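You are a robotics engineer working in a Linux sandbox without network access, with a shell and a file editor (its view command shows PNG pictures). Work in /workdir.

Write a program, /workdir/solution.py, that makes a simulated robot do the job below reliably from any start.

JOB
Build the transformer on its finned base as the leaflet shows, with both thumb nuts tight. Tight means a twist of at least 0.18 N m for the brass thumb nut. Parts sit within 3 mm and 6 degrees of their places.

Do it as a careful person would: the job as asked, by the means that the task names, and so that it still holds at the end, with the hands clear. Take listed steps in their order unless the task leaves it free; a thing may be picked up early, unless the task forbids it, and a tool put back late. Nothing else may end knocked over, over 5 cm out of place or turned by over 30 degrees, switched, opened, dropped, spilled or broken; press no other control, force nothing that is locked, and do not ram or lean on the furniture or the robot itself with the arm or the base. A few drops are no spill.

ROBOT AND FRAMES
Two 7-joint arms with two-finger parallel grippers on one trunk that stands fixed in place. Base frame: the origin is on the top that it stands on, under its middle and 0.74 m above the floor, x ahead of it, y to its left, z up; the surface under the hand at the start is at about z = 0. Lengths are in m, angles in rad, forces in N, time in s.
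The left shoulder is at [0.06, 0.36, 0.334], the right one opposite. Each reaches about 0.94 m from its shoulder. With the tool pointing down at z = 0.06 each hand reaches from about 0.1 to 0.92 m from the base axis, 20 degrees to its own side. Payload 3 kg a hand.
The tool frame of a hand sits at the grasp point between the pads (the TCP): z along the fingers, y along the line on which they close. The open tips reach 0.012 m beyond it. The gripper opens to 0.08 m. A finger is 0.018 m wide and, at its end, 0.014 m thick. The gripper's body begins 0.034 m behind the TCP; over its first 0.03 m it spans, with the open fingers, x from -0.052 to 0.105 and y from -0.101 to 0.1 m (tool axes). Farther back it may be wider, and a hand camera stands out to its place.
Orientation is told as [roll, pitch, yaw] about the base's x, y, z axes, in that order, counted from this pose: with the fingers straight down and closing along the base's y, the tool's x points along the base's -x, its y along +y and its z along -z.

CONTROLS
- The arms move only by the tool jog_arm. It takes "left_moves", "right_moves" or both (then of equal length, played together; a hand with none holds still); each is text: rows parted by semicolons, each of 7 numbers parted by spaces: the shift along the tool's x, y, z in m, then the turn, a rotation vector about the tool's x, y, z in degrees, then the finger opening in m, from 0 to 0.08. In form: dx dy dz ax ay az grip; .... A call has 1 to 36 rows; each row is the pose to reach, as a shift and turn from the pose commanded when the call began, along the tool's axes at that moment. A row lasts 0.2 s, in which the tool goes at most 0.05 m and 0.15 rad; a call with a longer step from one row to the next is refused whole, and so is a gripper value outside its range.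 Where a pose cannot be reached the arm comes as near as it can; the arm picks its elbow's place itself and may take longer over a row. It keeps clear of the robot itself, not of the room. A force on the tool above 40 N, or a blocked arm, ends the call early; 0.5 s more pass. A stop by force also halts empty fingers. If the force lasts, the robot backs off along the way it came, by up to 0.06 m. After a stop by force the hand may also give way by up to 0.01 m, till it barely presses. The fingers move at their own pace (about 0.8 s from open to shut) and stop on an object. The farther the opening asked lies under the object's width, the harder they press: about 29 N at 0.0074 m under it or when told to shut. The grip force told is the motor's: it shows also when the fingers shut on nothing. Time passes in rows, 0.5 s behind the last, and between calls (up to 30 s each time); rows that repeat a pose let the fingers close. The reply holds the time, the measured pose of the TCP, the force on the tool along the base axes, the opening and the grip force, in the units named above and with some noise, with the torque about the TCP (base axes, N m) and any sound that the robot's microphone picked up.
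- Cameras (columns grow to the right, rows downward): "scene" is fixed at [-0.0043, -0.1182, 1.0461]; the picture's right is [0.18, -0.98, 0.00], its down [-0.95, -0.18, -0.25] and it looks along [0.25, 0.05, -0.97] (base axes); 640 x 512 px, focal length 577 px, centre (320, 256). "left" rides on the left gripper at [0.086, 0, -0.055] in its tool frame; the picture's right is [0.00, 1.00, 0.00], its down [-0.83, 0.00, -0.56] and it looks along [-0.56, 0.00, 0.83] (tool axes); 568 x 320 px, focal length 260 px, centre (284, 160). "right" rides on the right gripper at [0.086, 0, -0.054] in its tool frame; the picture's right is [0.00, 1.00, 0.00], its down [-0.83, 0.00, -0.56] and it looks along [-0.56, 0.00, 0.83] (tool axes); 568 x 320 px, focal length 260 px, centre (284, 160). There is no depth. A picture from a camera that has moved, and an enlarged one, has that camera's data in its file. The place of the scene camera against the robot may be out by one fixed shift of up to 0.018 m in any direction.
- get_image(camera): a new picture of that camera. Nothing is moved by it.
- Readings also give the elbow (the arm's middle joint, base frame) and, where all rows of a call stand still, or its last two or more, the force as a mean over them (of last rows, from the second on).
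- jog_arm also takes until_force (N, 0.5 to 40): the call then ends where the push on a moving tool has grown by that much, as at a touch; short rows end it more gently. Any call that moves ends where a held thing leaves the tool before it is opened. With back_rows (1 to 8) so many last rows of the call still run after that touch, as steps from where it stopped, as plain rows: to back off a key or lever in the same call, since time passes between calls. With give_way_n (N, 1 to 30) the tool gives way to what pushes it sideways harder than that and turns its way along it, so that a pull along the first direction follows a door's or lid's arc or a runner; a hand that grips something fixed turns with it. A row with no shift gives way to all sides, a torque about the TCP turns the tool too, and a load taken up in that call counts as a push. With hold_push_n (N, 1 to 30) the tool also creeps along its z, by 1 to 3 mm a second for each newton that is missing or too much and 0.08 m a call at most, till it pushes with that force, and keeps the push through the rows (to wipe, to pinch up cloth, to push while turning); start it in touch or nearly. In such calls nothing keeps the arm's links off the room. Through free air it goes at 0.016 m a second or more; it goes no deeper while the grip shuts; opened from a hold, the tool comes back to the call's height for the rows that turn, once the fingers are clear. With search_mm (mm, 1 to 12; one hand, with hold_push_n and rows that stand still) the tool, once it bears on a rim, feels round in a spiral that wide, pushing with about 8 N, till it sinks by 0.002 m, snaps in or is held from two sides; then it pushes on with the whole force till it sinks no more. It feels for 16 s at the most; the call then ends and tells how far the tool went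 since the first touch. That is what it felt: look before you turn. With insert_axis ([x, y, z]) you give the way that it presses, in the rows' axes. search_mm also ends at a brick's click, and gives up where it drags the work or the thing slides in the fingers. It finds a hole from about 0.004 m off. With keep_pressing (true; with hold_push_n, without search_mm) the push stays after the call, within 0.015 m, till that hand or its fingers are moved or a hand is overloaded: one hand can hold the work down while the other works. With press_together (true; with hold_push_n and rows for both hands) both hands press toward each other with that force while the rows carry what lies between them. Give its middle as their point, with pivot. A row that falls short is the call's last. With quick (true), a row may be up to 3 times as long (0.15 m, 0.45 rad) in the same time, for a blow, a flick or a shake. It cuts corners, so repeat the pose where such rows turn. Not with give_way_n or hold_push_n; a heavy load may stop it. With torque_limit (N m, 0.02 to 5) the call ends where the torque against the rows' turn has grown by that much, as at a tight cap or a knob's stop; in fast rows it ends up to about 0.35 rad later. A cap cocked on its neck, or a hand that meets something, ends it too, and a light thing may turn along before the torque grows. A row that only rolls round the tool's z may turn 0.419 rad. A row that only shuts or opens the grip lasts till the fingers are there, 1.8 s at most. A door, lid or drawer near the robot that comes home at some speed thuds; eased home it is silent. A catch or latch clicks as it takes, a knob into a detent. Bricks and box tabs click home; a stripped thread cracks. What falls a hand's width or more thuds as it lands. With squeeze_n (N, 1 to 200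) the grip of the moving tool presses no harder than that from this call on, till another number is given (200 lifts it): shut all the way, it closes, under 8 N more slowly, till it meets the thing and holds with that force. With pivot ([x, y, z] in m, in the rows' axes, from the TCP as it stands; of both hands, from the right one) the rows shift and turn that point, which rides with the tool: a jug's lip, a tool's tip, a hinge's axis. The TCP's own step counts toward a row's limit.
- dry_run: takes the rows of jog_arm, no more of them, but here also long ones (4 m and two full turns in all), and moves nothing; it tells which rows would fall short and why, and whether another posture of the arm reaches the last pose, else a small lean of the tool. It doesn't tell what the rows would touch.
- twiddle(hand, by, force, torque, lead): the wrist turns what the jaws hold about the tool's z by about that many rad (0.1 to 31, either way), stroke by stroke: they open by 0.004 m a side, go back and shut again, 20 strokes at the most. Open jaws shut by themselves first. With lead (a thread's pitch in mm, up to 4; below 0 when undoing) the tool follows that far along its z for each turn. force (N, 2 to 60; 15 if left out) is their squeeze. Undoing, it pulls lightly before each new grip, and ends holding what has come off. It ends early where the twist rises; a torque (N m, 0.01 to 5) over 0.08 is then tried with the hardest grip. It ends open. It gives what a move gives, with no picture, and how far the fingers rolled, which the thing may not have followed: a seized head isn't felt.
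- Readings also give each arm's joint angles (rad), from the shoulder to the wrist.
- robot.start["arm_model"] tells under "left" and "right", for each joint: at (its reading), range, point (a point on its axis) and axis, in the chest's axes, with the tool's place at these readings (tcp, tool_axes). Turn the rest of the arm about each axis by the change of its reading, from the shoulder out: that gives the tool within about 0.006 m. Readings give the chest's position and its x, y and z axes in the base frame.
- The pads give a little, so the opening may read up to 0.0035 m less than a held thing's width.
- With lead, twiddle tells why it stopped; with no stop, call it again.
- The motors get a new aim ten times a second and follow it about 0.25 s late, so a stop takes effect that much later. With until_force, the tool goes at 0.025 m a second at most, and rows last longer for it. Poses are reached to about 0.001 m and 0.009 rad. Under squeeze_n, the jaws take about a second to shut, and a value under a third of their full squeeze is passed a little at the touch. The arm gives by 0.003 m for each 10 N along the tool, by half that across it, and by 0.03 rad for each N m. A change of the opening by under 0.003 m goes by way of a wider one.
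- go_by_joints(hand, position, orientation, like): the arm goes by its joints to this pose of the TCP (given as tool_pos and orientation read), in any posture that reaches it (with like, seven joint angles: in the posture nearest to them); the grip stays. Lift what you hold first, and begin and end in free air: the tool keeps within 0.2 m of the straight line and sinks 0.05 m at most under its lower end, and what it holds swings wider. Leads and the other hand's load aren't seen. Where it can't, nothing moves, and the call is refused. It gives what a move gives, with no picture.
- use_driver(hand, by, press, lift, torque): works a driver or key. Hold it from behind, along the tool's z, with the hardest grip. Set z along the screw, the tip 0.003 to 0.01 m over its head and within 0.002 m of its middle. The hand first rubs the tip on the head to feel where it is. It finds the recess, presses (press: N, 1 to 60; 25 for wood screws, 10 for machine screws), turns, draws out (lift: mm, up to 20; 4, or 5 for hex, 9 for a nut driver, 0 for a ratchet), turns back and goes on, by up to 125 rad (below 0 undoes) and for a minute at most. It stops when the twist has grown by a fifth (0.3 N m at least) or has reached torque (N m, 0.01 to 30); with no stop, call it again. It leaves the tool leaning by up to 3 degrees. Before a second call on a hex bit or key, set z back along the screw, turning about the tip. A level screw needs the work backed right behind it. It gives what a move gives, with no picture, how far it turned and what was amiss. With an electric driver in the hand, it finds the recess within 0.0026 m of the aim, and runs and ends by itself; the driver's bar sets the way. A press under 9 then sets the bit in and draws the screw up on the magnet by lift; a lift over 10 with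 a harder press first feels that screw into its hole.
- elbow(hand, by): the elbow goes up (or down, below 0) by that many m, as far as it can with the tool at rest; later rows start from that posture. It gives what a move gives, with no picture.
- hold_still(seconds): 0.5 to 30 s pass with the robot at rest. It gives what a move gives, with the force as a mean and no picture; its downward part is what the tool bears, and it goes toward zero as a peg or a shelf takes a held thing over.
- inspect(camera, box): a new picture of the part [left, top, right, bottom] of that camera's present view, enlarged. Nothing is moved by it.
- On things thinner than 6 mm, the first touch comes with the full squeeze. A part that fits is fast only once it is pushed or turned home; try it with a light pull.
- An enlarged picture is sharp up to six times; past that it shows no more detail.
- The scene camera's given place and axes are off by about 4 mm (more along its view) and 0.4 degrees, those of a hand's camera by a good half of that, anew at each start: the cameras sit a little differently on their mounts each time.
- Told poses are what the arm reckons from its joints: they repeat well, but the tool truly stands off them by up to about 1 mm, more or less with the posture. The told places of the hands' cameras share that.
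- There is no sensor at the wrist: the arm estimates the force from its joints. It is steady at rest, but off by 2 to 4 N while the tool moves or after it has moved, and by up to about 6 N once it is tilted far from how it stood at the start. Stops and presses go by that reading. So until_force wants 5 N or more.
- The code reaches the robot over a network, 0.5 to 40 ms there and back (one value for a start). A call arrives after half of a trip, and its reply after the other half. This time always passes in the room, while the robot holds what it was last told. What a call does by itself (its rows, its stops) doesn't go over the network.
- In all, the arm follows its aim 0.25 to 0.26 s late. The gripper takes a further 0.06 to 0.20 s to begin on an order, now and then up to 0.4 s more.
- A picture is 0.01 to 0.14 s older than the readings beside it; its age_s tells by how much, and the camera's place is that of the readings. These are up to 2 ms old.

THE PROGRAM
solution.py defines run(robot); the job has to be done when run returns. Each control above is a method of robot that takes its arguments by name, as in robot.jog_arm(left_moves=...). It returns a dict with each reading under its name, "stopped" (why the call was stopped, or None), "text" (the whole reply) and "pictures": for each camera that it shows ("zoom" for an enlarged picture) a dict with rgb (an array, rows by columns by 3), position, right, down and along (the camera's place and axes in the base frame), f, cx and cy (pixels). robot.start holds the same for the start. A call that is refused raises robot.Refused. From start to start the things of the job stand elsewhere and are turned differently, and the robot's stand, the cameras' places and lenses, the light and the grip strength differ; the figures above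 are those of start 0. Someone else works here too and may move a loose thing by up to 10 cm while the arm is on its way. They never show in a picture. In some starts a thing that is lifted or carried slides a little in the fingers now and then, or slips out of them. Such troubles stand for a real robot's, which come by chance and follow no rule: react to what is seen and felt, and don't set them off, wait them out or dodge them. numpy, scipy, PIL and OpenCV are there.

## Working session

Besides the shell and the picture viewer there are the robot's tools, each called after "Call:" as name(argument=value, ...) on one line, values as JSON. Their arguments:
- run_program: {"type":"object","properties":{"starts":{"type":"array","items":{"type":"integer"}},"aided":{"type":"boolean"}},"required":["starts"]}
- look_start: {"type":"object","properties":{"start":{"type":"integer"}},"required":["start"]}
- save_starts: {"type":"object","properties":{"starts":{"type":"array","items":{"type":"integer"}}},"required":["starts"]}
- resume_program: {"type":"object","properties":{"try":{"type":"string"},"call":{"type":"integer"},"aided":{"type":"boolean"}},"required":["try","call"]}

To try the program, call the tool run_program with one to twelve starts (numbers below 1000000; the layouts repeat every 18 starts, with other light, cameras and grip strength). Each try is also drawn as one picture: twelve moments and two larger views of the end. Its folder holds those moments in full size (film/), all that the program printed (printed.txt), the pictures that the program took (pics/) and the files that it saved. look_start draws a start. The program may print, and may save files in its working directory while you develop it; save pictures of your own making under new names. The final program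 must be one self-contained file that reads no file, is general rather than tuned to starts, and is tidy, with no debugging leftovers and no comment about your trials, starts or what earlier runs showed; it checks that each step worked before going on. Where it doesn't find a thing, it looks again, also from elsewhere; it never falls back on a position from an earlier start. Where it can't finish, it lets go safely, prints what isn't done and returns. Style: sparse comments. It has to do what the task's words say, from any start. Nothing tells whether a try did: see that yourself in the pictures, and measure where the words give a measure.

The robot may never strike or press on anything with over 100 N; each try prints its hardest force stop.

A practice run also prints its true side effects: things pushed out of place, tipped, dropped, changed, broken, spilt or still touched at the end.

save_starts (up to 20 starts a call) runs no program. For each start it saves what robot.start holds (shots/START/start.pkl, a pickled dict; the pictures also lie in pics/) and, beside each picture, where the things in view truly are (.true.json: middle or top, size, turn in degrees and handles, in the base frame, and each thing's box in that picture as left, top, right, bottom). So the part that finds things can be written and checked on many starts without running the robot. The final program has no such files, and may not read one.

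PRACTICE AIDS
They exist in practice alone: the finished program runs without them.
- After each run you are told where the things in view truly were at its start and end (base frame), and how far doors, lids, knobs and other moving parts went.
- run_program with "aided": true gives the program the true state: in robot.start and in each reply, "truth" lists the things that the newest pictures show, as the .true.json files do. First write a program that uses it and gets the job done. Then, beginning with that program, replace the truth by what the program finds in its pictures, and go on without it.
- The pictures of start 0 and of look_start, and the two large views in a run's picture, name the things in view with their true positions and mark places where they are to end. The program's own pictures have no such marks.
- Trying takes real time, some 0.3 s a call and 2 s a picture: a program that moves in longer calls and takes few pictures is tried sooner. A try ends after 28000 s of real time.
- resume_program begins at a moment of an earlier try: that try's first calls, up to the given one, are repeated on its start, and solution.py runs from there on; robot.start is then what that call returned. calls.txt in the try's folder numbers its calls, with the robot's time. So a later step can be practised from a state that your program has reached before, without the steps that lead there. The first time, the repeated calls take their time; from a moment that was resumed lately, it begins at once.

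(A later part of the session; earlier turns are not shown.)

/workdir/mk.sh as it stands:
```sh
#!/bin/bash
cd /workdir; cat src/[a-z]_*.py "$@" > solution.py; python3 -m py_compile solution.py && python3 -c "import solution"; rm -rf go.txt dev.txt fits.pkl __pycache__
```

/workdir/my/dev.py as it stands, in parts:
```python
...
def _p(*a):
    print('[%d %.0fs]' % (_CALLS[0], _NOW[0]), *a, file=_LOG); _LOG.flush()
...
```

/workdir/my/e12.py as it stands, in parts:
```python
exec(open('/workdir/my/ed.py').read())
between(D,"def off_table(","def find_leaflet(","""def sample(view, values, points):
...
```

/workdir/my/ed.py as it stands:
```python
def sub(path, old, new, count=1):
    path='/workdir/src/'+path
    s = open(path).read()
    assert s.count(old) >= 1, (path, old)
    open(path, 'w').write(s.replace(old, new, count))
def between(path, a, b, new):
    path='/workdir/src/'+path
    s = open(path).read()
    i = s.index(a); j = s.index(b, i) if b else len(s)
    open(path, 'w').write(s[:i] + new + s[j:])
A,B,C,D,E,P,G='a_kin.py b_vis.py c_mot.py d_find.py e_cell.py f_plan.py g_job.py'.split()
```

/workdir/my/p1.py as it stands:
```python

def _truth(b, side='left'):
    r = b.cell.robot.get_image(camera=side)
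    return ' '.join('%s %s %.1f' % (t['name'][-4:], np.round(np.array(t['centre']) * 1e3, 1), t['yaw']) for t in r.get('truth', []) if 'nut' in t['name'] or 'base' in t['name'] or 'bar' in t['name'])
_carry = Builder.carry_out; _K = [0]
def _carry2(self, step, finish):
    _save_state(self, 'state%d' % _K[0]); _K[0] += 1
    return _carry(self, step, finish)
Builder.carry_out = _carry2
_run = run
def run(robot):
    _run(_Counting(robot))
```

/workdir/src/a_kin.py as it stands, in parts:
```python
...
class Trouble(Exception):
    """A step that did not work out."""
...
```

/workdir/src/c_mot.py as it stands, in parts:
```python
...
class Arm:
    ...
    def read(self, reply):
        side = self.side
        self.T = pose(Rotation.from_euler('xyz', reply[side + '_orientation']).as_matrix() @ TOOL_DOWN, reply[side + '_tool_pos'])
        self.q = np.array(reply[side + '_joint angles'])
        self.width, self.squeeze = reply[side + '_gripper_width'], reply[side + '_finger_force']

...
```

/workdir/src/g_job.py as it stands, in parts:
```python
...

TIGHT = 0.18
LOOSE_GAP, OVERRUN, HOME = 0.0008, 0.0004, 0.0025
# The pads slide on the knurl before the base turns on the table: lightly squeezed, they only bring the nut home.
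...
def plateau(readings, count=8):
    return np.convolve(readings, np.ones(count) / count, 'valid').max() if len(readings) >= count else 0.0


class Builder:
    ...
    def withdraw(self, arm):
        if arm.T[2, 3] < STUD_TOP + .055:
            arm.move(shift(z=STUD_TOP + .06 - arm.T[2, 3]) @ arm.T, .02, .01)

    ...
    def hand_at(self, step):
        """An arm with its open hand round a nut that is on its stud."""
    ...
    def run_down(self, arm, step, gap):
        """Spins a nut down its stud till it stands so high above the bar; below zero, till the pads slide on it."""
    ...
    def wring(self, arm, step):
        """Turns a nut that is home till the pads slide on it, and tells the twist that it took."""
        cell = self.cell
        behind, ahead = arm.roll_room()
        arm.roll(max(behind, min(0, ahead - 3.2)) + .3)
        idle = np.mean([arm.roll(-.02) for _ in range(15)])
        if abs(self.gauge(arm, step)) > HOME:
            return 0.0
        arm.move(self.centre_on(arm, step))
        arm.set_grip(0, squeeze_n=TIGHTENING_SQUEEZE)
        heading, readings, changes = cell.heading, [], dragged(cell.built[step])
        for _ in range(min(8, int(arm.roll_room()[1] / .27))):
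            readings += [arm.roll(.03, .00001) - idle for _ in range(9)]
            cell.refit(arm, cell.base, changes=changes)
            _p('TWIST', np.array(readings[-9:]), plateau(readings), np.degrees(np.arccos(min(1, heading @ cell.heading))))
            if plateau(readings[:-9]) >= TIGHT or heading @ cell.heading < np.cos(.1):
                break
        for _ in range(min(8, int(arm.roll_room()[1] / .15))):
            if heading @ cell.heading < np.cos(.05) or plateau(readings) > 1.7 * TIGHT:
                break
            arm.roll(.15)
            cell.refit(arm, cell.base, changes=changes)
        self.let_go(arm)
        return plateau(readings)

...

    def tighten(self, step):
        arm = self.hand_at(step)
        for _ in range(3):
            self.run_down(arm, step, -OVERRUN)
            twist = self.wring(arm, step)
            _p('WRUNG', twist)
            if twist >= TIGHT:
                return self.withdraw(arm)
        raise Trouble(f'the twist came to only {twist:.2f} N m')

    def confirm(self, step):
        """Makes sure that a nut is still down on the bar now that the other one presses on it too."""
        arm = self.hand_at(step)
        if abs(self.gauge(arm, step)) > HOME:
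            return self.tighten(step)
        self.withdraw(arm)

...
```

```bash
cd /workdir; grep -rl "twiddle" runs/*/dev.txt runs/*/printed.txt runs/*/calls.txt 2>/dev/null | tr '\n' ' '; echo; cat my/p4.py | head -50; for f in $(grep -l "twiddle" runs/*/dev.txt runs/*/printed.txt 2>/dev/null); do echo $f; grep -E -A2 "twiddle" $f | cut -c1-220 | head -12; done | head -50
```

```text
runs/026_start12/dev.txt runs/027_start12/dev.txt runs/027_start4/dev.txt runs/033_start2/dev.txt runs/026_start12/calls.txt runs/027_start12/calls.txt runs/027_start4/calls.txt runs/028_start12/calls.txt runs/029_start12/calls.txt runs/030_start12/calls.txt runs/033_start2/calls.txt 

def _rel(b, side='left'):
    tr = b.cell.robot.get_image(camera=side)['truth']
    base = [t for t in tr if 'base' in t['name']][0]
    nuts = sorted([t for t in tr if 'nut' in t['name']], key=lambda t: t['centre'][1])
    return 'base %.0f rel %s' % (base['yaw'], [(t['yaw'] - base['yaw']) % 360 for t in nuts])
def run(robot):
    b = _load_state(robot, '/workdir/runs/032_start2/state7.pkl')
    step, nut = STEPS[-1], b.cell.built[-1]
    arm = b.return_to(step, nut); R = b.cell.robot
    def ready(squeeze, back=0.0):
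        arm.set_grip(.04)
        arm.roll(b.roll_room(arm)[0] + .2 + back); b.gauge(arm, step, nut); arm.move(b.centre_on(arm, step, nut)); arm.set_grip(0, squeeze_n=squeeze)
    def raw(rows, **k):
        r = arm.act('jog_arm', left_moves='; '.join('0 0 0 0 0 %.2f 0' % np.degrees(a) for a in rows), **k); return r
    _p('PROBE start', _rel(b))
    for rep in range(2):
        ready(200); arm.roll(2.4); _p('PROBE normal', _rel(b))
    for rep in range(2):
        ready(200)
        try: r = raw([1.2, 2.4, 2.4], quick=True)
        except robot.Refused as e: r = raw([.44, .88, 1.32, 1.76, 2.2, 2.2], quick=True)
        _p('PROBE quick', _rel(b), r['stopped'])
    ready(200, 1); arm.set_grip(.04)
    r = arm.act('twiddle', hand='left', by=2, torque=.3, lead=1); _p('PROBE twiddle', _rel(b))
    for cycle in range(3):
        ready(200, 2.0); arm.roll(-1.9); _p('PROBE undone', _rel(b))
        ready(200); out = []
        for k in range(8):
            out += [arm.roll(.015, .000002) for _ in range(20)]
            _p('PROBE ramp %d' % k, 'M %.3f' % np.mean(out[-20:]), 'last10 %.3f' % np.mean(out[-10:]), _rel(b), 'w %.1f' % (arm.width * 1e3))
        _p('RAMP', list(np.round(out, 3)))
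    ready(200, 2.0); arm.roll(-1.9); _p('PROBE undone', _rel(b))
    for sq in (4, 8, 12, 16, 20, 200):
        ready(sq); r = raw(np.arange(1, 25) * .1); _p('PROBE squeeze', sq, r['left_finger_force'], _rel(b))
    ready(200); arm.roll(2.4); _p('PROBE normal', _rel(b))
    arm.set_grip(.04); b.withdraw(arm)
runs/026_start12/dev.txt
[251 348s] left twiddle _run_code<_run_module_as_main {'by': 31, 'force': 15, 'torque': 0.28, 'lead': 1.0} p [352.5  71.1 119.2]  w 38.9 F [0.1 0.8 1.3]  
[251 348s] TEXT time: 348.0 | fingers rolled: 17.279 | strokes: 7
[252 348s] [('transformer base', [0.358, 0.024, 0.055], 97.0), ('brass thumb nut', [0.509, -0.195, 0.008], -13.0), ('brass thumb nut', [0.352, 0.071, 0.112], 171.0)]
[253 412s] left twiddle _run_code<_run_module_as_main {'by': 31, 'force': 15, 'torque': 0.28, 'lead': 1.0} p [351.7  71.9 117.4]  w 38.9 F [1.  1.1 0.7]  
[253 412s] TEXT time: 411.9 | fingers rolled: 15.708 | strokes: 6
[254 412s] [('transformer base', [0.358, 0.024, 0.055], 97.0), ('brass thumb nut', [0.509, -0.195, 0.008], -13.0), ('brass thumb nut', [0.352, 0.071, 0.11], -10.0)]
[255 475s] left twiddle _run_code<_run_module_as_main {'by': 31, 'force': 15, 'torque': 0.28, 'lead': 1.0} p [353.2  71.4 116.2]  w 39.4 F [0.  0.9 1.6]  
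[255 475s] TEXT time: 475.4 | fingers rolled: 11.118 | strokes: 6
[256 475s] [('transformer base', [0.358, 0.025, 0.055], 97.0), ('brass thumb nut', [0.509, -0.195, 0.008], -13.0), ('brass thumb nut', [0.352, 0.071, 0.108], 118.0)]
runs/027_start12/dev.txt
[215 259s] left twiddle advance<carry_out {'by': 2.6, 'force': 15, 'torque': 0.28, 'lead': 1.0} p [352.   69.4 117.6]  w 38.9 F [-0.8  1.4  0.7]  
[215 259s] REPLY {'stopped': None, 'time': 258.7, 'fingers rolled': 2.601, 'strokes': 2} [-0.09, -0.16, 0.11]
[216 260s] left jog_arm g<advance  p [352.   69.4 117.5] err [-0.6 0.4 -5.1|-0.2 1.0 -120.4] w 39.8 F [-0.9  0.1  2.2]  
--
[219 279s] left twiddle advance<carry_out {'by': 2.6, 'force': 15, 'torque': 0.28, 'lead': 1.0} p [352.5  68.4 120.9]  w 38.9 F [0.1 0.9 0.7]  
[219 279s] REPLY {'stopped': None, 'time': 279.4, 'fingers rolled': 2.601, 'strokes': 3} [0.05, -0.1, 0.07]
[220 281s] left jog_arm g<advance  p [352.6  68.5 121.2] err [0.0 -0.3 -0.8|0.5 -0.2 11.9] w 40.0 F [-0.7  2.2  1.4]  
--
[223 291s] left twiddle advance<carry_out {'by': 2.6, 'force': 15, 'torque': 0.28, 'lead': 1.0} p [352.6  68.8 121. ]  w 40.5 F [-0.8  0.3  0.7]  
[223 291s] REPLY {'stopped': None, 'time': 290.8, 'fingers rolled': 2.601, 'strokes': 2} [0.02, -0.2, 0.02]
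[224 293s] left jog_arm g<advance  p [352.5  69.2 121. ] err [-0.0 0.3 -0.7|-0.5 -0.1 -10.9] w 40.5 F [0.6 1.1 0.9]  
--
runs/027_start4/dev.txt
[244 296s] left twiddle advance<carry_out {'by': np.float64(1.5), 'force': 15, 'torque': 0.28, 'lead': 1.0} p [ 209.  -120.2  118.6]  w 39.1 F [ 0.3 -1.2  0.2]  
[244 296s] REPLY {'stopped': None, 'time': 295.6, 'fingers rolled': 1.501, 'strokes': 2} [0.14, 0.02, -0.15]
[245 297s] left jog_arm g<advance  p [ 208.8 -120.   118.8] err [-0.2 0.5 -4.3|0.0 0.1 46.6] w 40.1 F [ 0.6 -1.8 -0.3]  
--
[248 307s] left twiddle advance<carry_out {'by': 2.6, 'force': 15, 'torque': 0.28, 'lead': 1.0} p [ 208.7 -120.7  121.8]  w 40.7 F [ 1.  -1.5  0.1]  
[248 307s] REPLY {'stopped': None, 'time': 307.4, 'fingers rolled': 2.601, 'strokes': 2} [0.31, 0.04, -0.1]
[249 309s] left jog_arm g<advance  p [ 209.2 -120.3  121.6] err [-0.2 0.0 -0.6|0.3 0.0 -0.3] w 40.7 F [-0.5 -2.  -0.4]  
--
[251 318s] left twiddle advance<carry_out {'by': 2.6, 'force': 15, 'torque': 0.28, 'lead': 1.0} p [ 209.1 -119.7  121.1]  w 40.7 F [-0.4 -1.1 -1.4]  
[251 318s] REPLY {'stopped': None, 'time': 318.4, 'fingers rolled': 2.601, 'strokes': 2} [0.02, -0.07, -0.28]
[252 320s] left jog_arm g<advance  p [ 209.  -120.6  121.8] err [-0.4 -0.3 -0.4|0.3 0.1 -0.4] w 40.7 F [ 0.8 -1.5 -0.7]  
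--
runs/033_start2/dev.txt
[518 619s] left twiddle _run_code<_run_module_as_main {'by': 2, 'torque': 0.3, 'lead': 1} p [353.5 133.6 117.1]  w 40.6 ff 0.1 F [-1.8  0.9 -1.3]  
[519 619s] PROBE twiddle base 68 rel [105.0, 121.0]
[520 620s] left jog_arm set_grip<ready  p [353.5 133.6 117.1] err [0.0 0.0 0.0|0.0 0.0 0.0] w 40.6 ff 0.0 F [-1.8  0.9 -1.3]  
[521 621s] left jog_arm run<<module>  p [353.9 133.3 117.4] err [0.4 -0.3 0.3|0.1 -0.2 52.0] w 40.6 ff 0.0 F [ 0.9  1.9 -1.6]  
```

```bash
cd /workdir; grep -h "PROBE" runs/033_start2/dev.txt | cut -c1-120 | head -60; for r in runs/03[3-9]* runs/04[0-6]*; do n=$(grep -c PROBE $r/dev.txt 2>/dev/null); [ "$n" != "0" ] && [ -n "$n" ] && echo $r $n; done
```

```text
[483 573s] PROBE start base 78 rel [113.0, 121.0]
[490 581s] PROBE normal base 75 rel [109.0, 120.0]
[497 589s] PROBE normal base 74 rel [109.0, 120.0]
[504 596s] PROBE quick base 72 rel [106.0, 121.0] None
[511 603s] PROBE quick base 69 rel [105.0, 120.0] None
[519 619s] PROBE twiddle base 68 rel [105.0, 121.0]
[526 625s] PROBE undone base 70 rel [109.0, 121.0]
[552 644s] PROBE ramp 0 M 0.060 last10 0.039 base 70 rel [108.0, 121.0] w 25.5
[573 658s] PROBE ramp 1 M 0.058 last10 0.159 base 70 rel [106.0, 120.0] w 25.2
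[594 672s] PROBE ramp 2 M 0.041 last10 -0.047 base 69 rel [106.0, 121.0] w 25.2
[615 686s] PROBE ramp 3 M 0.010 last10 0.104 base 69 rel [103.0, 120.0] w 25.2
[636 700s] PROBE ramp 4 M 0.063 last10 0.003 base 68 rel [103.0, 120.0] w 25.2
[657 714s] PROBE ramp 5 M 0.097 last10 0.164 base 67 rel [102.0, 120.0] w 25.2
[678 728s] PROBE ramp 6 M 0.060 last10 0.014 base 66 rel [101.0, 120.0] w 24.2
runs/033_start2 14
runs/035_start10 11
runs/035_start3 16
runs/037_start2 139
runs/037_start9 135
```

```bash
cd /workdir; grep -h "PROBE" runs/035_start10/dev.txt | cut -c1-200 | head -12;  grep -h "PROBE" runs/037_start2/dev.txt | cut -c1-170 | sed -n 1,70p; grep -l "PROBE" my/*.py
```

```text
[29 23s] PROBE no view a pose is beyond the right arm
[29 23s] PROBE no view no clear way for the right arm
[29 23s] PROBE no view a pose is beyond the right arm
[29 23s] PROBE no view a pose is beyond the left arm
[31 33s] PROBE no view no clear way for the left arm
[31 33s] PROBE no way no clear way for the right arm
[37 58s] PROBE left (0.085, -0.01, 0.026) -61 60 model -0.0001 q [ 0.44  0.95  0.97  1.89 -0.29  1.7   0.66] left hand would fall short: row 7, 8 (row 7: the arm would meet the robot's body; short by 
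[38 58s] PROBE   nearer 0.01 left hand would fall short: row 7, 8 (row 7: the arm would meet the robot's body; short by 0.015 m and 0.0 rad; no clear posture reaches the last pose from here)
[39 58s] PROBE   nearer 0.02 left hand would fall short: row 6, 7, 8 (row 6: the arm would meet the robot's body; short by 0.008 m and 0.0 rad; no clear posture reaches the last pose from here)
[40 58s] PROBE   nearer 0.04 left hand would fall short: row 5, 6, 7, 8 (row 5: the arm would meet the robot's body; short by 0.004 m and 0.0 rad; no clear posture reaches the last pose from here)
[40 58s] PROBE no pre (0.085, -0.01, 0.026) -78 60
[23 29s] PROBE own right [166.8 -245.3 34.5|0.4 34.4 69.6] model -0.0015 ["right hand out of reach, approached as far as the arm can: row 14 (row 14: the arm would meet t
[31 44s] PROBE own right [128.5 -234.1 22.1|0.5 51.3 7.3] model -0.0170 ["right hand out of reach, approached as far as the arm can: row 20 (row 20: the arm would meet th
[37 53s] PROBE own right [168.3 -218.1 25.3|0.1 32.1 57.5] model 0.0095 ["right hand out of reach, approached as far as the arm can: row 9 (row 9: the arm would meet the 
[42 63s] PROBE own right [73.8 -227.9 24.1|0.3 48.1 74.4] model -0.0053 ["right hand out of reach, approached as far as the arm can: row 20 (row 20: the arm would meet th
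[48 76s] PROBE own right [194.1 -348.7 23.7|-0.1 47.1 -16.6] model -0.0045 ["right hand out of reach, approached as far as the arm can: row 19 (row 19: the arm would meet
[54 86s] PROBE own right [120.7 -167.5 22.9|-0.1 27.0 81.1] model 0.0234 ["right hand out of reach, approached as far as the arm can: row 3 (row 3: the arm would meet the
[62 98s] PROBE trouble the right arm fell short
[69 110s] PROBE trouble the right arm fell short
[74 122s] PROBE own right [213.7 -285.2 23.1|0.1 26.6 25.9] model -0.0083 ["right hand out of reach, approached as far as the arm can: row 19 (row 19: the arm would meet 
[83 140s] PROBE own right [170.5 -244.8 25.8|-0.4 51.6 109.0] model -0.0050 ["right hand out of reach, approached as far as the arm can: row 18 (row 18: the arm would mee
[89 149s] PROBE own right [99.6 -180.2 31.2|0.2 32.0 84.3] model 0.0163 ["right hand out of reach, approached as far as the arm can: row 6 (row 6: the arm would meet the 
[95 161s] PROBE own right [266.6 -322.0 29.2|-0.2 -25.6 175.2] model 0.0483 ["right hand out of reach, approached as far as the arm can: row 5 (row 5: the arm would meet 
[101 178s] PROBE own right [234.2 -333.3 32.7|0.2 23.5 14.6] model -0.0066 ["right hand out of reach, approached as far as the arm can: row 22 (row 22: the arm would meet
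[106 187s] PROBE own right [208.7 -365.3 34.9|0.2 37.4 -8.2] model -0.0077 ["right hand out of reach, approached as far as the arm can: row 18 (row 18: the arm would meet
[116 207s] PROBE own right [230.4 -371.7 22.8|0.1 -25.7 178.9] model 0.0238 ['right hand out of reach, approached as far as the arm can: row 19 (row 19: joint 4, 7 at its
[127 232s] PROBE own right [175.9 -230.2 33.7|-0.0 23.3 73.3] model -0.0011 ["right hand out of reach, approached as far as the arm can: row 23 (row 23: the arm would mee
[135 248s] PROBE own right [193.5 -345.7 24.5|-0.4 47.9 -44.6] model -0.0206 ["right hand out of reach, approached as far as the arm can: row 26 (row 26: the arm would me
[143 267s] PROBE own right [177.5 -287.8 33.6|0.4 45.0 -1.9] model -0.0057 ["right hand out of reach, approached as far as the arm can: row 17 (row 17: the arm would meet
[148 277s] PROBE own right [125.7 -245.8 34.2|0.6 55.7 85.9] model -0.0090 ["right hand out of reach, approached as far as the arm can: row 20 (row 20: the arm would meet
[154 288s] PROBE own right [126.6 -247.0 25.0|0.2 50.6 86.8] model -0.0130 ["right hand out of reach, approached as far as the arm can: row 21 (row 21: the arm would meet
[164 307s] PROBE own right [111.7 -163.7 29.6|-0.1 8.5 -1.8] model 0.0023 ["right hand out of reach, approached as far as the arm can: row 15 (row 15: the arm would meet 
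[172 324s] PROBE own right [149.8 -242.4 24.0|-0.3 40.5 75.1] model -0.0024 ["right hand out of reach, approached as far as the arm can: row 18 (row 18: the arm would mee
[178 337s] PROBE own right [188.9 -332.6 30.9|0.1 48.5 -24.7] model -0.0118 ["right hand out of reach, approached as far as the arm can: row 20 (row 20: the arm would mee
[183 346s] PROBE own right [178.9 -270.0 34.2|0.1 60.2 -8.9] model -0.0073 ["right hand out of reach, approached as far as the arm can: row 17 (row 17: the arm would meet
[190 357s] PROBE own right [243.4 -282.3 28.3|0.1 -28.5 -177.9] model 0.0524 ["right hand out of reach, approached as far as the arm can: row 4 (row 4: the arm would meet
[197 374s] PROBE own right [165.1 -298.4 25.9|-0.8 54.8 44.1] model -0.0121 ["right hand out of reach, approached as far as the arm can: row 20 (row 20: the arm would mee
[202 383s] PROBE own right [152.7 -277.8 24.9|0.6 53.9 24.5] model -0.0121 ["right hand out of reach, approached as far as the arm can: row 18 (row 18: the arm would meet
[208 395s] PROBE own right [206.7 -248.9 32.5|0.5 52.9 -40.6] model -0.0030 ["right hand out of reach, approached as far as the arm can: row 18 (row 18: the arm would mee
[214 408s] PROBE own right [111.3 -254.7 31.4|-0.1 58.3 64.0] model -0.0089 ["right hand out of reach, approached as far as the arm can: row 22 (row 22: the arm would mee
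[221 421s] PROBE own right [194.8 -359.2 25.1|0.1 45.3 -7.5] model -0.0082 ["right hand out of reach, approached as far as the arm can: row 19 (row 19: the arm would meet
[228 434s] PROBE own right [180.0 -297.8 32.0|0.4 46.2 23.4] model -0.0049 ["right hand out of reach, approached as far as the arm can: row 19 (row 19: the arm would meet
[235 448s] PROBE own right [262.5 -398.1 29.0|0.1 -15.4 -87.1] model -0.0035 ["right hand out of reach, approached as far as the arm can: row 13 (row 13: the arm would me
[243 465s] PROBE own right [173.7 -308.8 22.4|-0.1 51.8 24.1] model -0.0065 ["right hand out of reach, approached as far as the arm can: row 18 (row 18: the arm would mee
[251 480s] PROBE own right [219.5 -326.6 32.1|-0.2 25.4 43.6] model -0.0052 ["right hand out of reach, approached as far as the arm can: row 29 (row 29: the arm would mee
[257 492s] PROBE own right [174.9 -318.7 34.0|0.1 53.5 24.4] model -0.0066 ["right hand out of reach, approached as far as the arm can: row 19 (row 19: the arm would meet
[262 502s] PROBE own right [190.3 -354.2 22.9|-0.2 48.6 -16.7] model -0.0058 ["right hand out of reach, approached as far as the arm can: row 15 (row 15: the arm would me
[267 513s] PROBE own right [138.9 -248.5 28.5|0.0 53.4 14.2] model -0.0137 ["right hand out of reach, approached as far as the arm can: row 24 (row 24: the arm would meet
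[273 525s] PROBE own right [200.3 -358.0 27.1|0.0 43.0 -20.5] model -0.0052 ["right hand out of reach, approached as far as the arm can: row 16 (row 16: the arm would mee
[278 534s] PROBE own right [187.0 -338.9 22.7|-0.5 50.0 23.6] model -0.0061 ["right hand out of reach, approached as far as the arm can: row 16 (row 16: the arm would mee
[283 545s] PROBE own right [186.3 -354.5 28.9|0.1 57.3 -27.2] model -0.0186 ["right hand out of reach, approached as far as the arm can: row 23 (row 23: the arm would mee
[288 556s] PROBE own right [170.0 -328.5 28.8|0.5 57.5 22.1] model -0.0130 ["right hand out of reach, approached as far as the arm can: row 24 (row 24: the arm would meet
[297 573s] PROBE own right [192.2 -264.4 28.4|0.0 37.3 95.5] model 0.0006 ["right hand out of reach, approached as far as the arm can: row 23 (row 23: the arm would meet 
[303 585s] PROBE own right [130.2 -245.5 32.5|-0.3 47.7 95.2] model -0.0089 ["right hand out of reach, approached as far as the arm can: row 19 (row 19: the arm would mee
[311 594s] PROBE trouble the right arm fell short
[318 604s] PROBE trouble the right arm fell short
[323 618s] PROBE own right [201.9 -321.7 28.6|0.3 39.5 18.7] model -0.0070 ["right hand out of reach, approached as far as the arm can: row 18 (row 18: the arm would meet
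[329 630s] PROBE own right [111.2 -222.4 25.1|0.1 40.4 79.3] model -0.0061 ["right hand out of reach, approached as far as the arm can: row 19 (row 19: the arm would meet
[334 637s] PROBE own right [160.7 -169.8 22.7|-0.2 23.5 49.6] model 0.0320 ["right hand out of reach, approached as far as the arm can: row 3 (row 3: the arm would meet t
[339 645s] PROBE own right [151.2 -216.3 35.3|0.3 35.4 63.0] model 0.0091 ["right hand out of reach, approached as far as the arm can: row 7 (row 7: the arm would meet th
[351 667s] PROBE other left [113.8 -222.9 31.6|0.1 54.7 21.8] model -0.0157 ["left hand out of reach, approached as far as the arm can: row 25 (row 25: the arm would meet
[359 683s] PROBE other left [217.7 -336.0 31.1|0.2 5.0 -137.4] model -0.0106 ['left hand out of reach, approached as far as the arm can: row 19 (row 19: the arm would mee
[365 696s] PROBE other left [214.6 -388.3 25.7|0.3 30.0 15.8] model -0.0147 ["left hand out of reach, approached as far as the arm can: row 19 (row 19: the arm would meet
[372 711s] PROBE other left [126.5 -234.4 26.8|0.3 43.2 35.4] model -0.0094 ["left hand out of reach, approached as far as the arm can: row 21 (row 21: the arm would meet
[378 724s] PROBE other left [204.0 -343.6 33.3|0.1 60.7 60.2] model -0.0156 ["left hand out of reach, approached as far as the arm can: row 20 (row 20: the arm would meet
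[386 739s] PROBE other left [217.4 -256.4 33.2|0.4 21.4 101.3] model -0.0025 ["left hand out of reach, approached as far as the arm can: row 16 (row 16: the arm would mee
[393 751s] PROBE other left [200.2 -221.2 34.6|0.0 8.1 175.3] model 0.0038 ["left hand out of reach, approached as far as the arm can: row 11 (row 11: the arm would meet 
[402 768s] PROBE other left [121.8 -260.3 28.5|-0.4 56.3 53.6] model -0.0142 ["left hand out of reach, approached as far as the arm can: row 22 (row 22: the arm would mee
[409 781s] PROBE other left [242.6 -283.9 30.3|-0.2 11.6 14.3] model -0.0116 ["left hand out of reach, approached as far as the arm can: row 18 (row 18: the arm would mee
[414 792s] PROBE other left [224.8 -314.7 32.0|-0.1 -2.3 -32.2] model -0.0121 ["left hand out of reach, approached as far as the arm can: row 25 (row 25: the arm would me
[421 806s] PROBE other left [139.4 -233.2 23.4|-0.4 -11.3 -105.2] model -0.0047 ["left hand out of reach, approached as far as the arm can: row 17 (row 17: the arm would 
[426 814s] PROBE other left [109.8 -224.3 24.3|-0.1 -15.7 -122.7] model -0.0043 ["left hand out of reach, approached as far as the arm can: row 14 (row 14: the arm would 
[434 832s] PROBE other left [144.9 -255.8 26.2|-0.2 47.8 85.6] model -0.0225 ["left hand out of reach, approached as far as the arm can: row 25 (row 25: the arm would mee
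[442 850s] PROBE other left [129.3 -228.1 32.6|0.3 -10.0 -76.5] model -0.0108 ["left hand out of reach, approached as far as the arm can: row 24 (row 24: the arm would me
[449 865s] PROBE other left [230.9 -317.5 33.7|-0.3 14.5 45.1] model -0.0130 ["left hand out of reach, approached as far as the arm can: row 23 (row 23: the arm would mee
[455 880s] PROBE other left [203.5 -364.9 24.4|0.1 -13.7 -152.0] model -0.0064 ['left hand out of reach, approached as far as the arm can: row 21 (row 21: the arm would m
[465 898s] PROBE other left [86.8 -219.7 23.2|-0.2 -14.7 -139.0] model -0.0100 ["left hand out of reach, approached as far as the arm can: row 21 (row 21: the arm would m
[473 911s] PROBE other left [57.8 -214.8 34.5|-0.1 -12.8 -127.0] model -0.0110 ["left hand out of reach, approached as far as the arm can: row 19 (row 19: the arm would m
[479 923s] PROBE other left [125.4 -176.0 21.9|-0.1 -12.4 -178.6] model -0.0055 ["left hand out of reach, approached as far as the arm can: row 19 (row 19: the arm would 
[486 935s] PROBE other left [72.4 -198.3 28.6|-0.1 3.6 -110.5] model -0.0073 ["left hand out of reach, approached as far as the arm can: row 17 (row 17: the arm would mee
[493 951s] PROBE other left [142.4 -190.8 22.1|-0.1 15.6 85.5] model -0.0079 ["left hand out of reach, approached as far as the arm can: row 17 (row 17: the arm would mee
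my/p4.py
my/p5.py
my/p6.py
```

```bash
cd /workdir; python3 - <<'EOF'
exec(open('my/ed.py').read())
sub(G,"TIGHT = 0.18\n","TIGHT, TWIST_MARGIN = 0.18, 0.02\n")
sub(G,"if plateau(readings[:-9]) >= TIGHT or","if plateau(readings[:-9]) >= TIGHT + TWIST_MARGIN or")
between(G,"    def tighten(self, step):","    def confirm","""    def tighten(self, step):
        arm, twist = self.hand_at(step), 0.0
        for margin in (TWIST_MARGIN, 0, 0):
            self.run_down(arm, step, -OVERRUN)
            twist = max(twist, self.wring(arm, step))
            _p('WRUNG', twist)
            if twist >= TIGHT + margin:
                return self.withdraw(arm)
        raise Trouble(f'the twist came to only {twist:.2f} N m')

""")
EOF
./mk.sh my/dev.py my/p1.py
```

```text
(no output)
```

Call:
run_program(starts=[187,205,183,201,185,190,197,181,186,191,193,196])

```text
start 187: the program ran to its end; ended at 851 s after 611 calls; force stops 0; side effects: none; picture: runs/053_start187/film.png
truly, at the start (base frame, m): transformer base middle [0.192, 0.068, 0.055], turned -160.0 degrees; ferrite core middle [0.227, -0.058, 0.016], turned 4.0 degrees; wound coil middle [0.223, 0.236, 0.009], turned 144.0 degrees; wound coil middle [0.006, 0.099, 0.014], turned -123.0 degrees; ferrite core middle [0.141, -0.087, 0.016], turned -106.0 degrees; clamp bar middle [0.051, -0.164, 0.005], turned 103.0 degrees; brass thumb nut middle [0.425, -0.212, 0.008], turned -67.0 degrees; brass thumb nut middle [0.296, -0.455, 0.008], turned -110.0 degrees; leaflet middle [0.46, 0.042, 0.133], turned -97.0 degrees
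truly, at the end (base frame, m): transformer base middle [0.196, 0.067, 0.055], turned -163.0 degrees; ferrite core middle [0.196, 0.066, 0.042], turned 17.0 degrees; wound coil middle [0.196, 0.067, 0.044], turned -163.0 degrees; wound coil middle [0.196, 0.067, 0.066], turned 18.0 degrees; ferrite core middle [0.195, 0.066, 0.075], turned -162.0 degrees; clamp bar middle [0.196, 0.066, 0.096], turned 17.0 degrees; brass thumb nut middle [0.241, 0.08, 0.109], turned -5.0 degrees; brass thumb nut middle [0.151, 0.053, 0.109], turned 49.0 degrees
blue coil: the right arm fell short
blue coil: the right arm fell short
The transformer is built and both nuts are tight.

start 205: the program ran to its end; ended at 297 s after 210 calls; force stops 0; side effects: tx secondary is still touched; picture: runs/053_start205/film.png
truly, at the start (base frame, m): transformer base middle [0.192, 0.068, 0.055], turned -160.0 degrees; ferrite core middle [0.227, -0.058, 0.016], turned 4.0 degrees; wound coil middle [0.222, 0.236, 0.009], turned 144.0 degrees; wound coil middle [0.006, 0.099, 0.014], turned -123.0 degrees; ferrite core middle [0.141, -0.087, 0.016], turned -106.0 degrees; clamp bar middle [0.051, -0.164, 0.005], turned 103.0 degrees; brass thumb nut middle [0.425, -0.212, 0.008], turned -67.0 degrees; brass thumb nut middle [0.297, -0.455, 0.008], turned -110.0 degrees; leaflet middle [0.46, 0.043, 0.133], turned -97.0 degrees
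truly, at the end (base frame, m): transformer base middle [0.192, 0.068, 0.055], turned -160.0 degrees; ferrite core middle [0.192, 0.068, 0.042], turned 20.0 degrees; wound coil middle [0.192, 0.068, 0.045], turned -159.0 degrees; wound coil middle [0.267, 0.331, 0.098], turned 55.0 degrees; ferrite core middle [0.141, -0.087, 0.016], turned -106.0 degrees; clamp bar middle [0.051, -0.164, 0.005], turned 103.0 degrees; leaflet middle [0.46, 0.043, 0.133], turned -97.0 degrees
blue coil: no clear way for the right arm
blue coil: the right arm fell short
blue coil: the right arm fell short
blue coil: the right arm fell short
blue coil: the right arm fell short
blue coil: the right arm fell short
blue coil: the right arm fell short
blue coil: the right arm fell short
blue coil: the right arm fell short
blue coil: the right arm fell short
Stopped because it took too many tries. Not done: seat the blue coil, seat the upper core, seat the clamp bar, put on the first nut, tighten the second nut, tighten the first nut, check the clamp.
while standing clear: the right arm fell short

start 183: the program ran to its end; ended at 1181 s after 890 calls; force stops 1, the hardest at 40 N; side effects: none; picture: runs/053_start183/film.png
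truly, at the start (base frame, m): transformer base middle [0.205, 0.1, 0.055], turned 104.0 degrees; ferrite core middle [0.2, 0.409, 0.016], turned -96.0 degrees; wound coil middle [0.131, 0.256, 0.009], turned 167.0 degrees; wound coil middle [0.278, 0.235, 0.014], turned 46.0 degrees; ferrite core middle [0.215, -0.165, 0.016], turned -88.0 degrees; clamp bar middle [0.336, 0.015, 0.005], turned -86.0 degrees; brass thumb nut middle [0.338, -0.203, 0.008], turned -174.0 degrees; brass thumb nut middle [0.003, -0.167, 0.008], turned 66.0 degrees; leaflet middle [0.487, 0.021, 0.133], turned -84.0 degrees
truly, at the end (base frame, m): transformer base middle [0.205, 0.099, 0.055], turned 98.0 degrees; ferrite core middle [0.206, 0.1, 0.042], turned 98.0 degrees; wound coil middle [0.205, 0.1, 0.044], turned -82.0 degrees; wound coil middle [0.205, 0.1, 0.066], turned -82.0 degrees; ferrite core middle [0.205, 0.1, 0.075], turned 98.0 degrees; clamp bar middle [0.206, 0.099, 0.096], turned 98.0 degrees; brass thumb nut middle [0.212, 0.053, 0.109], turned 165.0 degrees; brass thumb nut middle [0.199, 0.146, 0.109], turned 35.0 degrees
second nut: the left arm was stopped: stopped (left hand): the held thing left the tool; the commanded pose is now the measured one
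The transformer is built and both nuts are tight.

start 201: the program ran to its end; ended at 1331 s after 904 calls; force stops 1, the hardest at 40 N; side effects: none; picture: runs/053_start201/film.png
truly, at the start (base frame, m): transformer base middle [0.205, 0.1, 0.055], turned 104.0 degrees; ferrite core middle [0.2, 0.409, 0.016], turned -96.0 degrees; wound coil middle [0.131, 0.256, 0.009], turned 167.0 degrees; wound coil middle [0.278, 0.235, 0.014], turned 46.0 degrees; ferrite core middle [0.215, -0.165, 0.016], turned -88.0 degrees; clamp bar middle [0.336, 0.015, 0.005], turned -86.0 degrees; brass thumb nut middle [0.338, -0.203, 0.008], turned -174.0 degrees; brass thumb nut middle [0.003, -0.167, 0.008], turned 66.0 degrees; leaflet middle [0.487, 0.021, 0.133], turned -84.0 degrees
truly, at the end (base frame, m): transformer base middle [0.206, 0.101, 0.055], turned 96.0 degrees; ferrite core middle [0.206, 0.101, 0.042], turned -84.0 degrees; wound coil middle [0.206, 0.101, 0.044], turned -84.0 degrees; wound coil middle [0.206, 0.101, 0.066], turned -84.0 degrees; ferrite core middle [0.206, 0.102, 0.075], turned 96.0 degrees; clamp bar middle [0.206, 0.102, 0.096], turned 96.0 degrees; brass thumb nut middle [0.211, 0.054, 0.109], turned 153.0 degrees; brass thumb nut middle [0.201, 0.148, 0.109], turned -138.0 degrees
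yellow coil: the right hand did not get there
yellow coil: no way to take hold of it
blue coil: the right arm was stopped: stopped in row 8 (right hand): the held thing left the tool; the commanded pose is now the measured one
upper core: the left arm was stopped: stopped in row 8 (left hand): the held thing left the tool; the commanded pose is now the measured one
second nut: no clear way for the right arm
The transformer is built and both nuts are tight.

start 185: the program ran to its end; ended at 793 s after 616 calls; force stops 0; side effects: none; picture: runs/053_start185/film.png
truly, at the start (base frame, m): 
truly, at the end (base frame, m): transformer base middle [0.243, 0.237, 0.055], turned -109.0 degrees; ferrite core middle [0.243, 0.237, 0.042], turned -109.0 degrees; wound coil middle [0.243, 0.237, 0.044], turned 71.0 degrees; wound coil middle [0.243, 0.237, 0.066], turned 71.0 degrees; ferrite core middle [0.243, 0.237, 0.075], turned -109.0 degrees; clamp bar middle [0.243, 0.237, 0.096], turned 71.0 degrees; brass thumb nut middle [0.228, 0.192, 0.109], turned 124.0 degrees
yellow coil: the yellow coil is not where it was
The transformer is built and both nuts are tight.

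start 190: the program ran to its end; ended at 966 s after 737 calls; force stops 0; side effects: none; picture: runs/053_start190/film.png
truly, at the start (base frame, m): transformer base middle [0.27, -0.027, 0.055], turned -43.0 degrees; ferrite core middle [0.081, 0.011, 0.016], turned -78.0 degrees; wound coil middle [0.315, 0.108, 0.009], turned 67.0 degrees; wound coil middle [0.24, 0.322, 0.014], turned -81.0 degrees; ferrite core middle [0.215, -0.171, 0.016], turned -83.0 degrees; clamp bar middle [0.328, -0.4, 0.005], turned 3.0 degrees; brass thumb nut middle [0.428, -0.38, 0.008], turned 173.0 degrees; brass thumb nut middle [0.174, -0.276, 0.008], turned 10.0 degrees; leaflet middle [0.512, 0.077, 0.133], turned -98.0 degrees
truly, at the end (base frame, m): transformer base middle [0.271, -0.03, 0.055], turned -47.0 degrees; ferrite core middle [0.27, -0.029, 0.075], turned 133.0 degrees; wound coil middle [0.27, -0.029, 0.044], turned -48.0 degrees; wound coil middle [0.27, -0.03, 0.066], turned -47.0 degrees; ferrite core middle [0.271, -0.03, 0.042], turned -47.0 degrees; clamp bar middle [0.271, -0.03, 0.096], turned 133.0 degrees; brass thumb nut middle [0.303, -0.064, 0.109], turned -116.0 degrees; brass thumb nut middle [0.239, 0.004, 0.109], turned -95.0 degrees
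lower core: the left arm was stopped: stopped in row 8 (left hand): the held thing left the tool; the commanded pose is now the measured one
yellow coil: the left arm was stopped: stopped in row 8 (left hand): the held thing left the tool; the commanded pose is now the measured one
upper core: the right arm was stopped: stopped in row 8 (right hand): the held thing left the tool; the commanded pose is now the measured one
clamp bar: the right arm was stopped: stopped in row 7 (right hand): the held thing left the tool; the commanded pose is now the measured one
The transformer is built and both nuts are tight.

start 197: the program ran to its end; ended at 784 s after 586 calls; force stops 0; side effects: none; picture: runs/053_start197/film.png
truly, at the start (base frame, m): 
truly, at the end (base frame, m): transformer base middle [0.282, 0.044, 0.055], turned -31.0 degrees; ferrite core middle [0.282, 0.044, 0.042], turned 149.0 degrees; wound coil middle [0.282, 0.044, 0.044], turned -30.0 degrees; wound coil middle [0.282, 0.044, 0.066], turned -31.0 degrees; ferrite core middle [0.282, 0.045, 0.075], turned 149.0 degrees; clamp bar middle [0.282, 0.043, 0.096], turned -31.0 degrees; brass thumb nut middle [0.242, 0.068, 0.109], turned 104.0 degrees; brass thumb nut middle [0.322, 0.02, 0.109], turned -30.0 degrees
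The transformer is built and both nuts are tight.

start 181: the program ran to its end; ended at 583 s after 480 calls; force stops 0; side effects: none; picture: runs/053_start181/film.png
truly, at the start (base frame, m): 
truly, at the end (base frame, m): transformer base middle [0.159, -0.115, 0.055], turned -72.0 degrees; ferrite core middle [0.159, -0.116, 0.042], turned 109.0 degrees; wound coil middle [0.159, -0.116, 0.044], turned 109.0 degrees; wound coil middle [0.159, -0.116, 0.066], turned 109.0 degrees; ferrite core middle [0.159, -0.116, 0.075], turned 109.0 degrees; clamp bar middle [0.159, -0.116, 0.096], turned -72.0 degrees; brass thumb nut middle [0.174, -0.16, 0.109], turned -168.0 degrees; brass thumb nut middle [0.145, -0.071, 0.109], turned -20.0 degrees
The transformer is built and both nuts are tight.

start 186: the program ran to its end; ended at 843 s after 660 calls; force stops 0; side effects: none; picture: runs/053_start186/film.png
truly, at the start (base frame, m): transformer base middle [0.259, 0.139, 0.055], turned -84.0 degrees; ferrite core middle [0.349, -0.004, 0.016], turned 116.0 degrees; wound coil middle [0.148, 0.137, 0.009], turned 117.0 degrees; wound coil middle [0.126, 0.231, 0.014], turned -68.0 degrees; ferrite core middle [0.307, -0.179, 0.016], turned -90.0 degrees; clamp bar middle [0.137, -0.158, 0.005], turned 87.0 degrees; brass thumb nut middle [0.262, -0.013, 0.008], turned 81.0 degrees; brass thumb nut middle [0.379, -0.263, 0.008], turned 130.0 degrees; leaflet middle [0.508, 0.027, 0.133], turned -89.0 degrees
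truly, at the end (base frame, m): transformer base middle [0.258, 0.138, 0.055], turned -88.0 degrees; ferrite core middle [0.258, 0.138, 0.042], turned -88.0 degrees; wound coil middle [0.258, 0.139, 0.044], turned -88.0 degrees; wound coil middle [0.258, 0.139, 0.066], turned 92.0 degrees; ferrite core middle [0.257, 0.139, 0.075], turned 91.0 degrees; clamp bar middle [0.258, 0.139, 0.096], turned -88.0 degrees; brass thumb nut middle [0.259, 0.091, 0.109], turned 56.0 degrees; brass thumb nut middle [0.257, 0.185, 0.109], turned -10.0 degrees
blue coil: the blue coil is not where it was
The transformer is built and both nuts are tight.

start 191: the program ran to its end; ended at 667 s after 521 calls; force stops 0; side effects: none; picture: runs/053_start191/film.png
truly, at the start (base frame, m): transformer base middle [0.31, 0.02, 0.055], turned 159.0 degrees; ferrite core middle [0.37, 0.136, 0.016], turned -51.0 degrees; wound coil middle [0.283, 0.203, 0.009], turned 89.0 degrees; wound coil middle [0.175, 0.086, 0.014], turned -25.0 degrees; ferrite core middle [0.314, -0.122, 0.016], turned -112.0 degrees; clamp bar middle [0.08, -0.154, 0.005], turned -107.0 degrees; brass thumb nut middle [0.245, -0.246, 0.008], turned 131.0 degrees; brass thumb nut middle [0.329, -0.219, 0.008], turned 22.0 degrees; leaflet middle [0.528, 0.132, 0.133], turned -92.0 degrees
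truly, at the end (base frame, m): transformer base middle [0.307, 0.022, 0.055], turned 151.0 degrees; ferrite core middle [0.307, 0.022, 0.042], turned -29.0 degrees; wound coil middle [0.307, 0.022, 0.044], turned -28.0 degrees; wound coil middle [0.307, 0.023, 0.066], turned 152.0 degrees; ferrite core middle [0.308, 0.023, 0.075], turned 151.0 degrees; clamp bar middle [0.307, 0.022, 0.096], turned 151.0 degrees; brass thumb nut middle [0.265, 0.045, 0.109], turned 157.0 degrees; brass thumb nut middle [0.348, 0.0, 0.109], turned -25.0 degrees
The transformer is built and both nuts are tight.

start 193: the program ran to its end; ended at 699 s after 654 calls; force stops 0; side effects: none; picture: runs/053_start193/film.png
truly, at the start (base frame, m): transformer base middle [0.269, 0.035, 0.055], turned -121.0 degrees; ferrite core middle [0.185, 0.174, 0.016], turned 130.0 degrees; wound coil middle [0.325, 0.291, 0.009], turned -141.0 degrees; wound coil middle [0.309, 0.388, 0.014], turned -39.0 degrees; ferrite core middle [0.406, -0.179, 0.016], turned -65.0 degrees; clamp bar middle [0.133, -0.238, 0.005], turned -155.0 degrees; brass thumb nut middle [0.178, -0.102, 0.008], turned -78.0 degrees; brass thumb nut middle [0.385, -0.029, 0.008], turned -81.0 degrees; leaflet middle [0.561, 0.153, 0.133], turned -84.0 degrees
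truly, at the end (base frame, m): transformer base middle [0.267, 0.033, 0.055], turned -124.0 degrees; ferrite core middle [0.267, 0.033, 0.042], turned -124.0 degrees; wound coil middle [0.267, 0.033, 0.044], turned -123.0 degrees; wound coil middle [0.267, 0.033, 0.066], turned -123.0 degrees; ferrite core middle [0.267, 0.032, 0.075], turned -123.0 degrees; clamp bar middle [0.267, 0.032, 0.096], turned 56.0 degrees; brass thumb nut middle [0.293, 0.072, 0.109], turned 19.0 degrees; brass thumb nut middle [0.241, -0.006, 0.109], turned 1.0 degrees
clamp bar: the clamp bar is not seen in the grip
The transformer is built and both nuts are tight.

start 196: the program ran to its end; ended at 872 s after 784 calls; force stops 0; side effects: none; picture: runs/053_start196/film.png
truly, at the start (base frame, m): transformer base middle [0.283, 0.102, 0.055], turned -123.0 degrees; ferrite core middle [0.342, 0.244, 0.016], turned -111.0 degrees; wound coil middle [0.153, 0.148, 0.009], turned -56.0 degrees; wound coil middle [0.348, 0.382, 0.014], turned 44.0 degrees; ferrite core middle [0.332, -0.138, 0.016], turned -68.0 degrees; clamp bar middle [0.206, -0.216, 0.005], turned 115.0 degrees; brass thumb nut middle [0.473, -0.197, 0.008], turned -16.0 degrees; brass thumb nut middle [0.218, -0.078, 0.008], turned -49.0 degrees; leaflet middle [0.595, 0.08, 0.133], turned -95.0 degrees
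truly, at the end (base frame, m): transformer base middle [0.284, 0.103, 0.055], turned -129.0 degrees; ferrite core middle [0.284, 0.103, 0.042], turned -129.0 degrees; wound coil middle [0.284, 0.104, 0.044], turned -129.0 degrees; wound coil middle [0.284, 0.103, 0.066], turned 51.0 degrees; ferrite core middle [0.283, 0.103, 0.075], turned -129.0 degrees; clamp bar middle [0.284, 0.102, 0.096], turned -129.0 degrees; brass thumb nut middle [0.313, 0.14, 0.109], turned 36.0 degrees; brass thumb nut middle [0.254, 0.067, 0.109], turned 66.0 degrees
clamp bar: the left arm was stopped: stopped in row 8 (left hand): the held thing left the tool; the commanded pose is now the measured one
first nut: the right arm was stopped: stopped in row 8 (right hand): the held thing left the tool; the commanded pose is now the measured one
second nut: the left arm was stopped: stopped in row 8 (left hand): the held thing left the tool; the commanded pose is now the measured one
second nut: the left arm was stopped: stopped in row 8 (left hand): the held thing left the tool; the commanded pose is now the measured one
The transformer is built and both nuts are tight.
```

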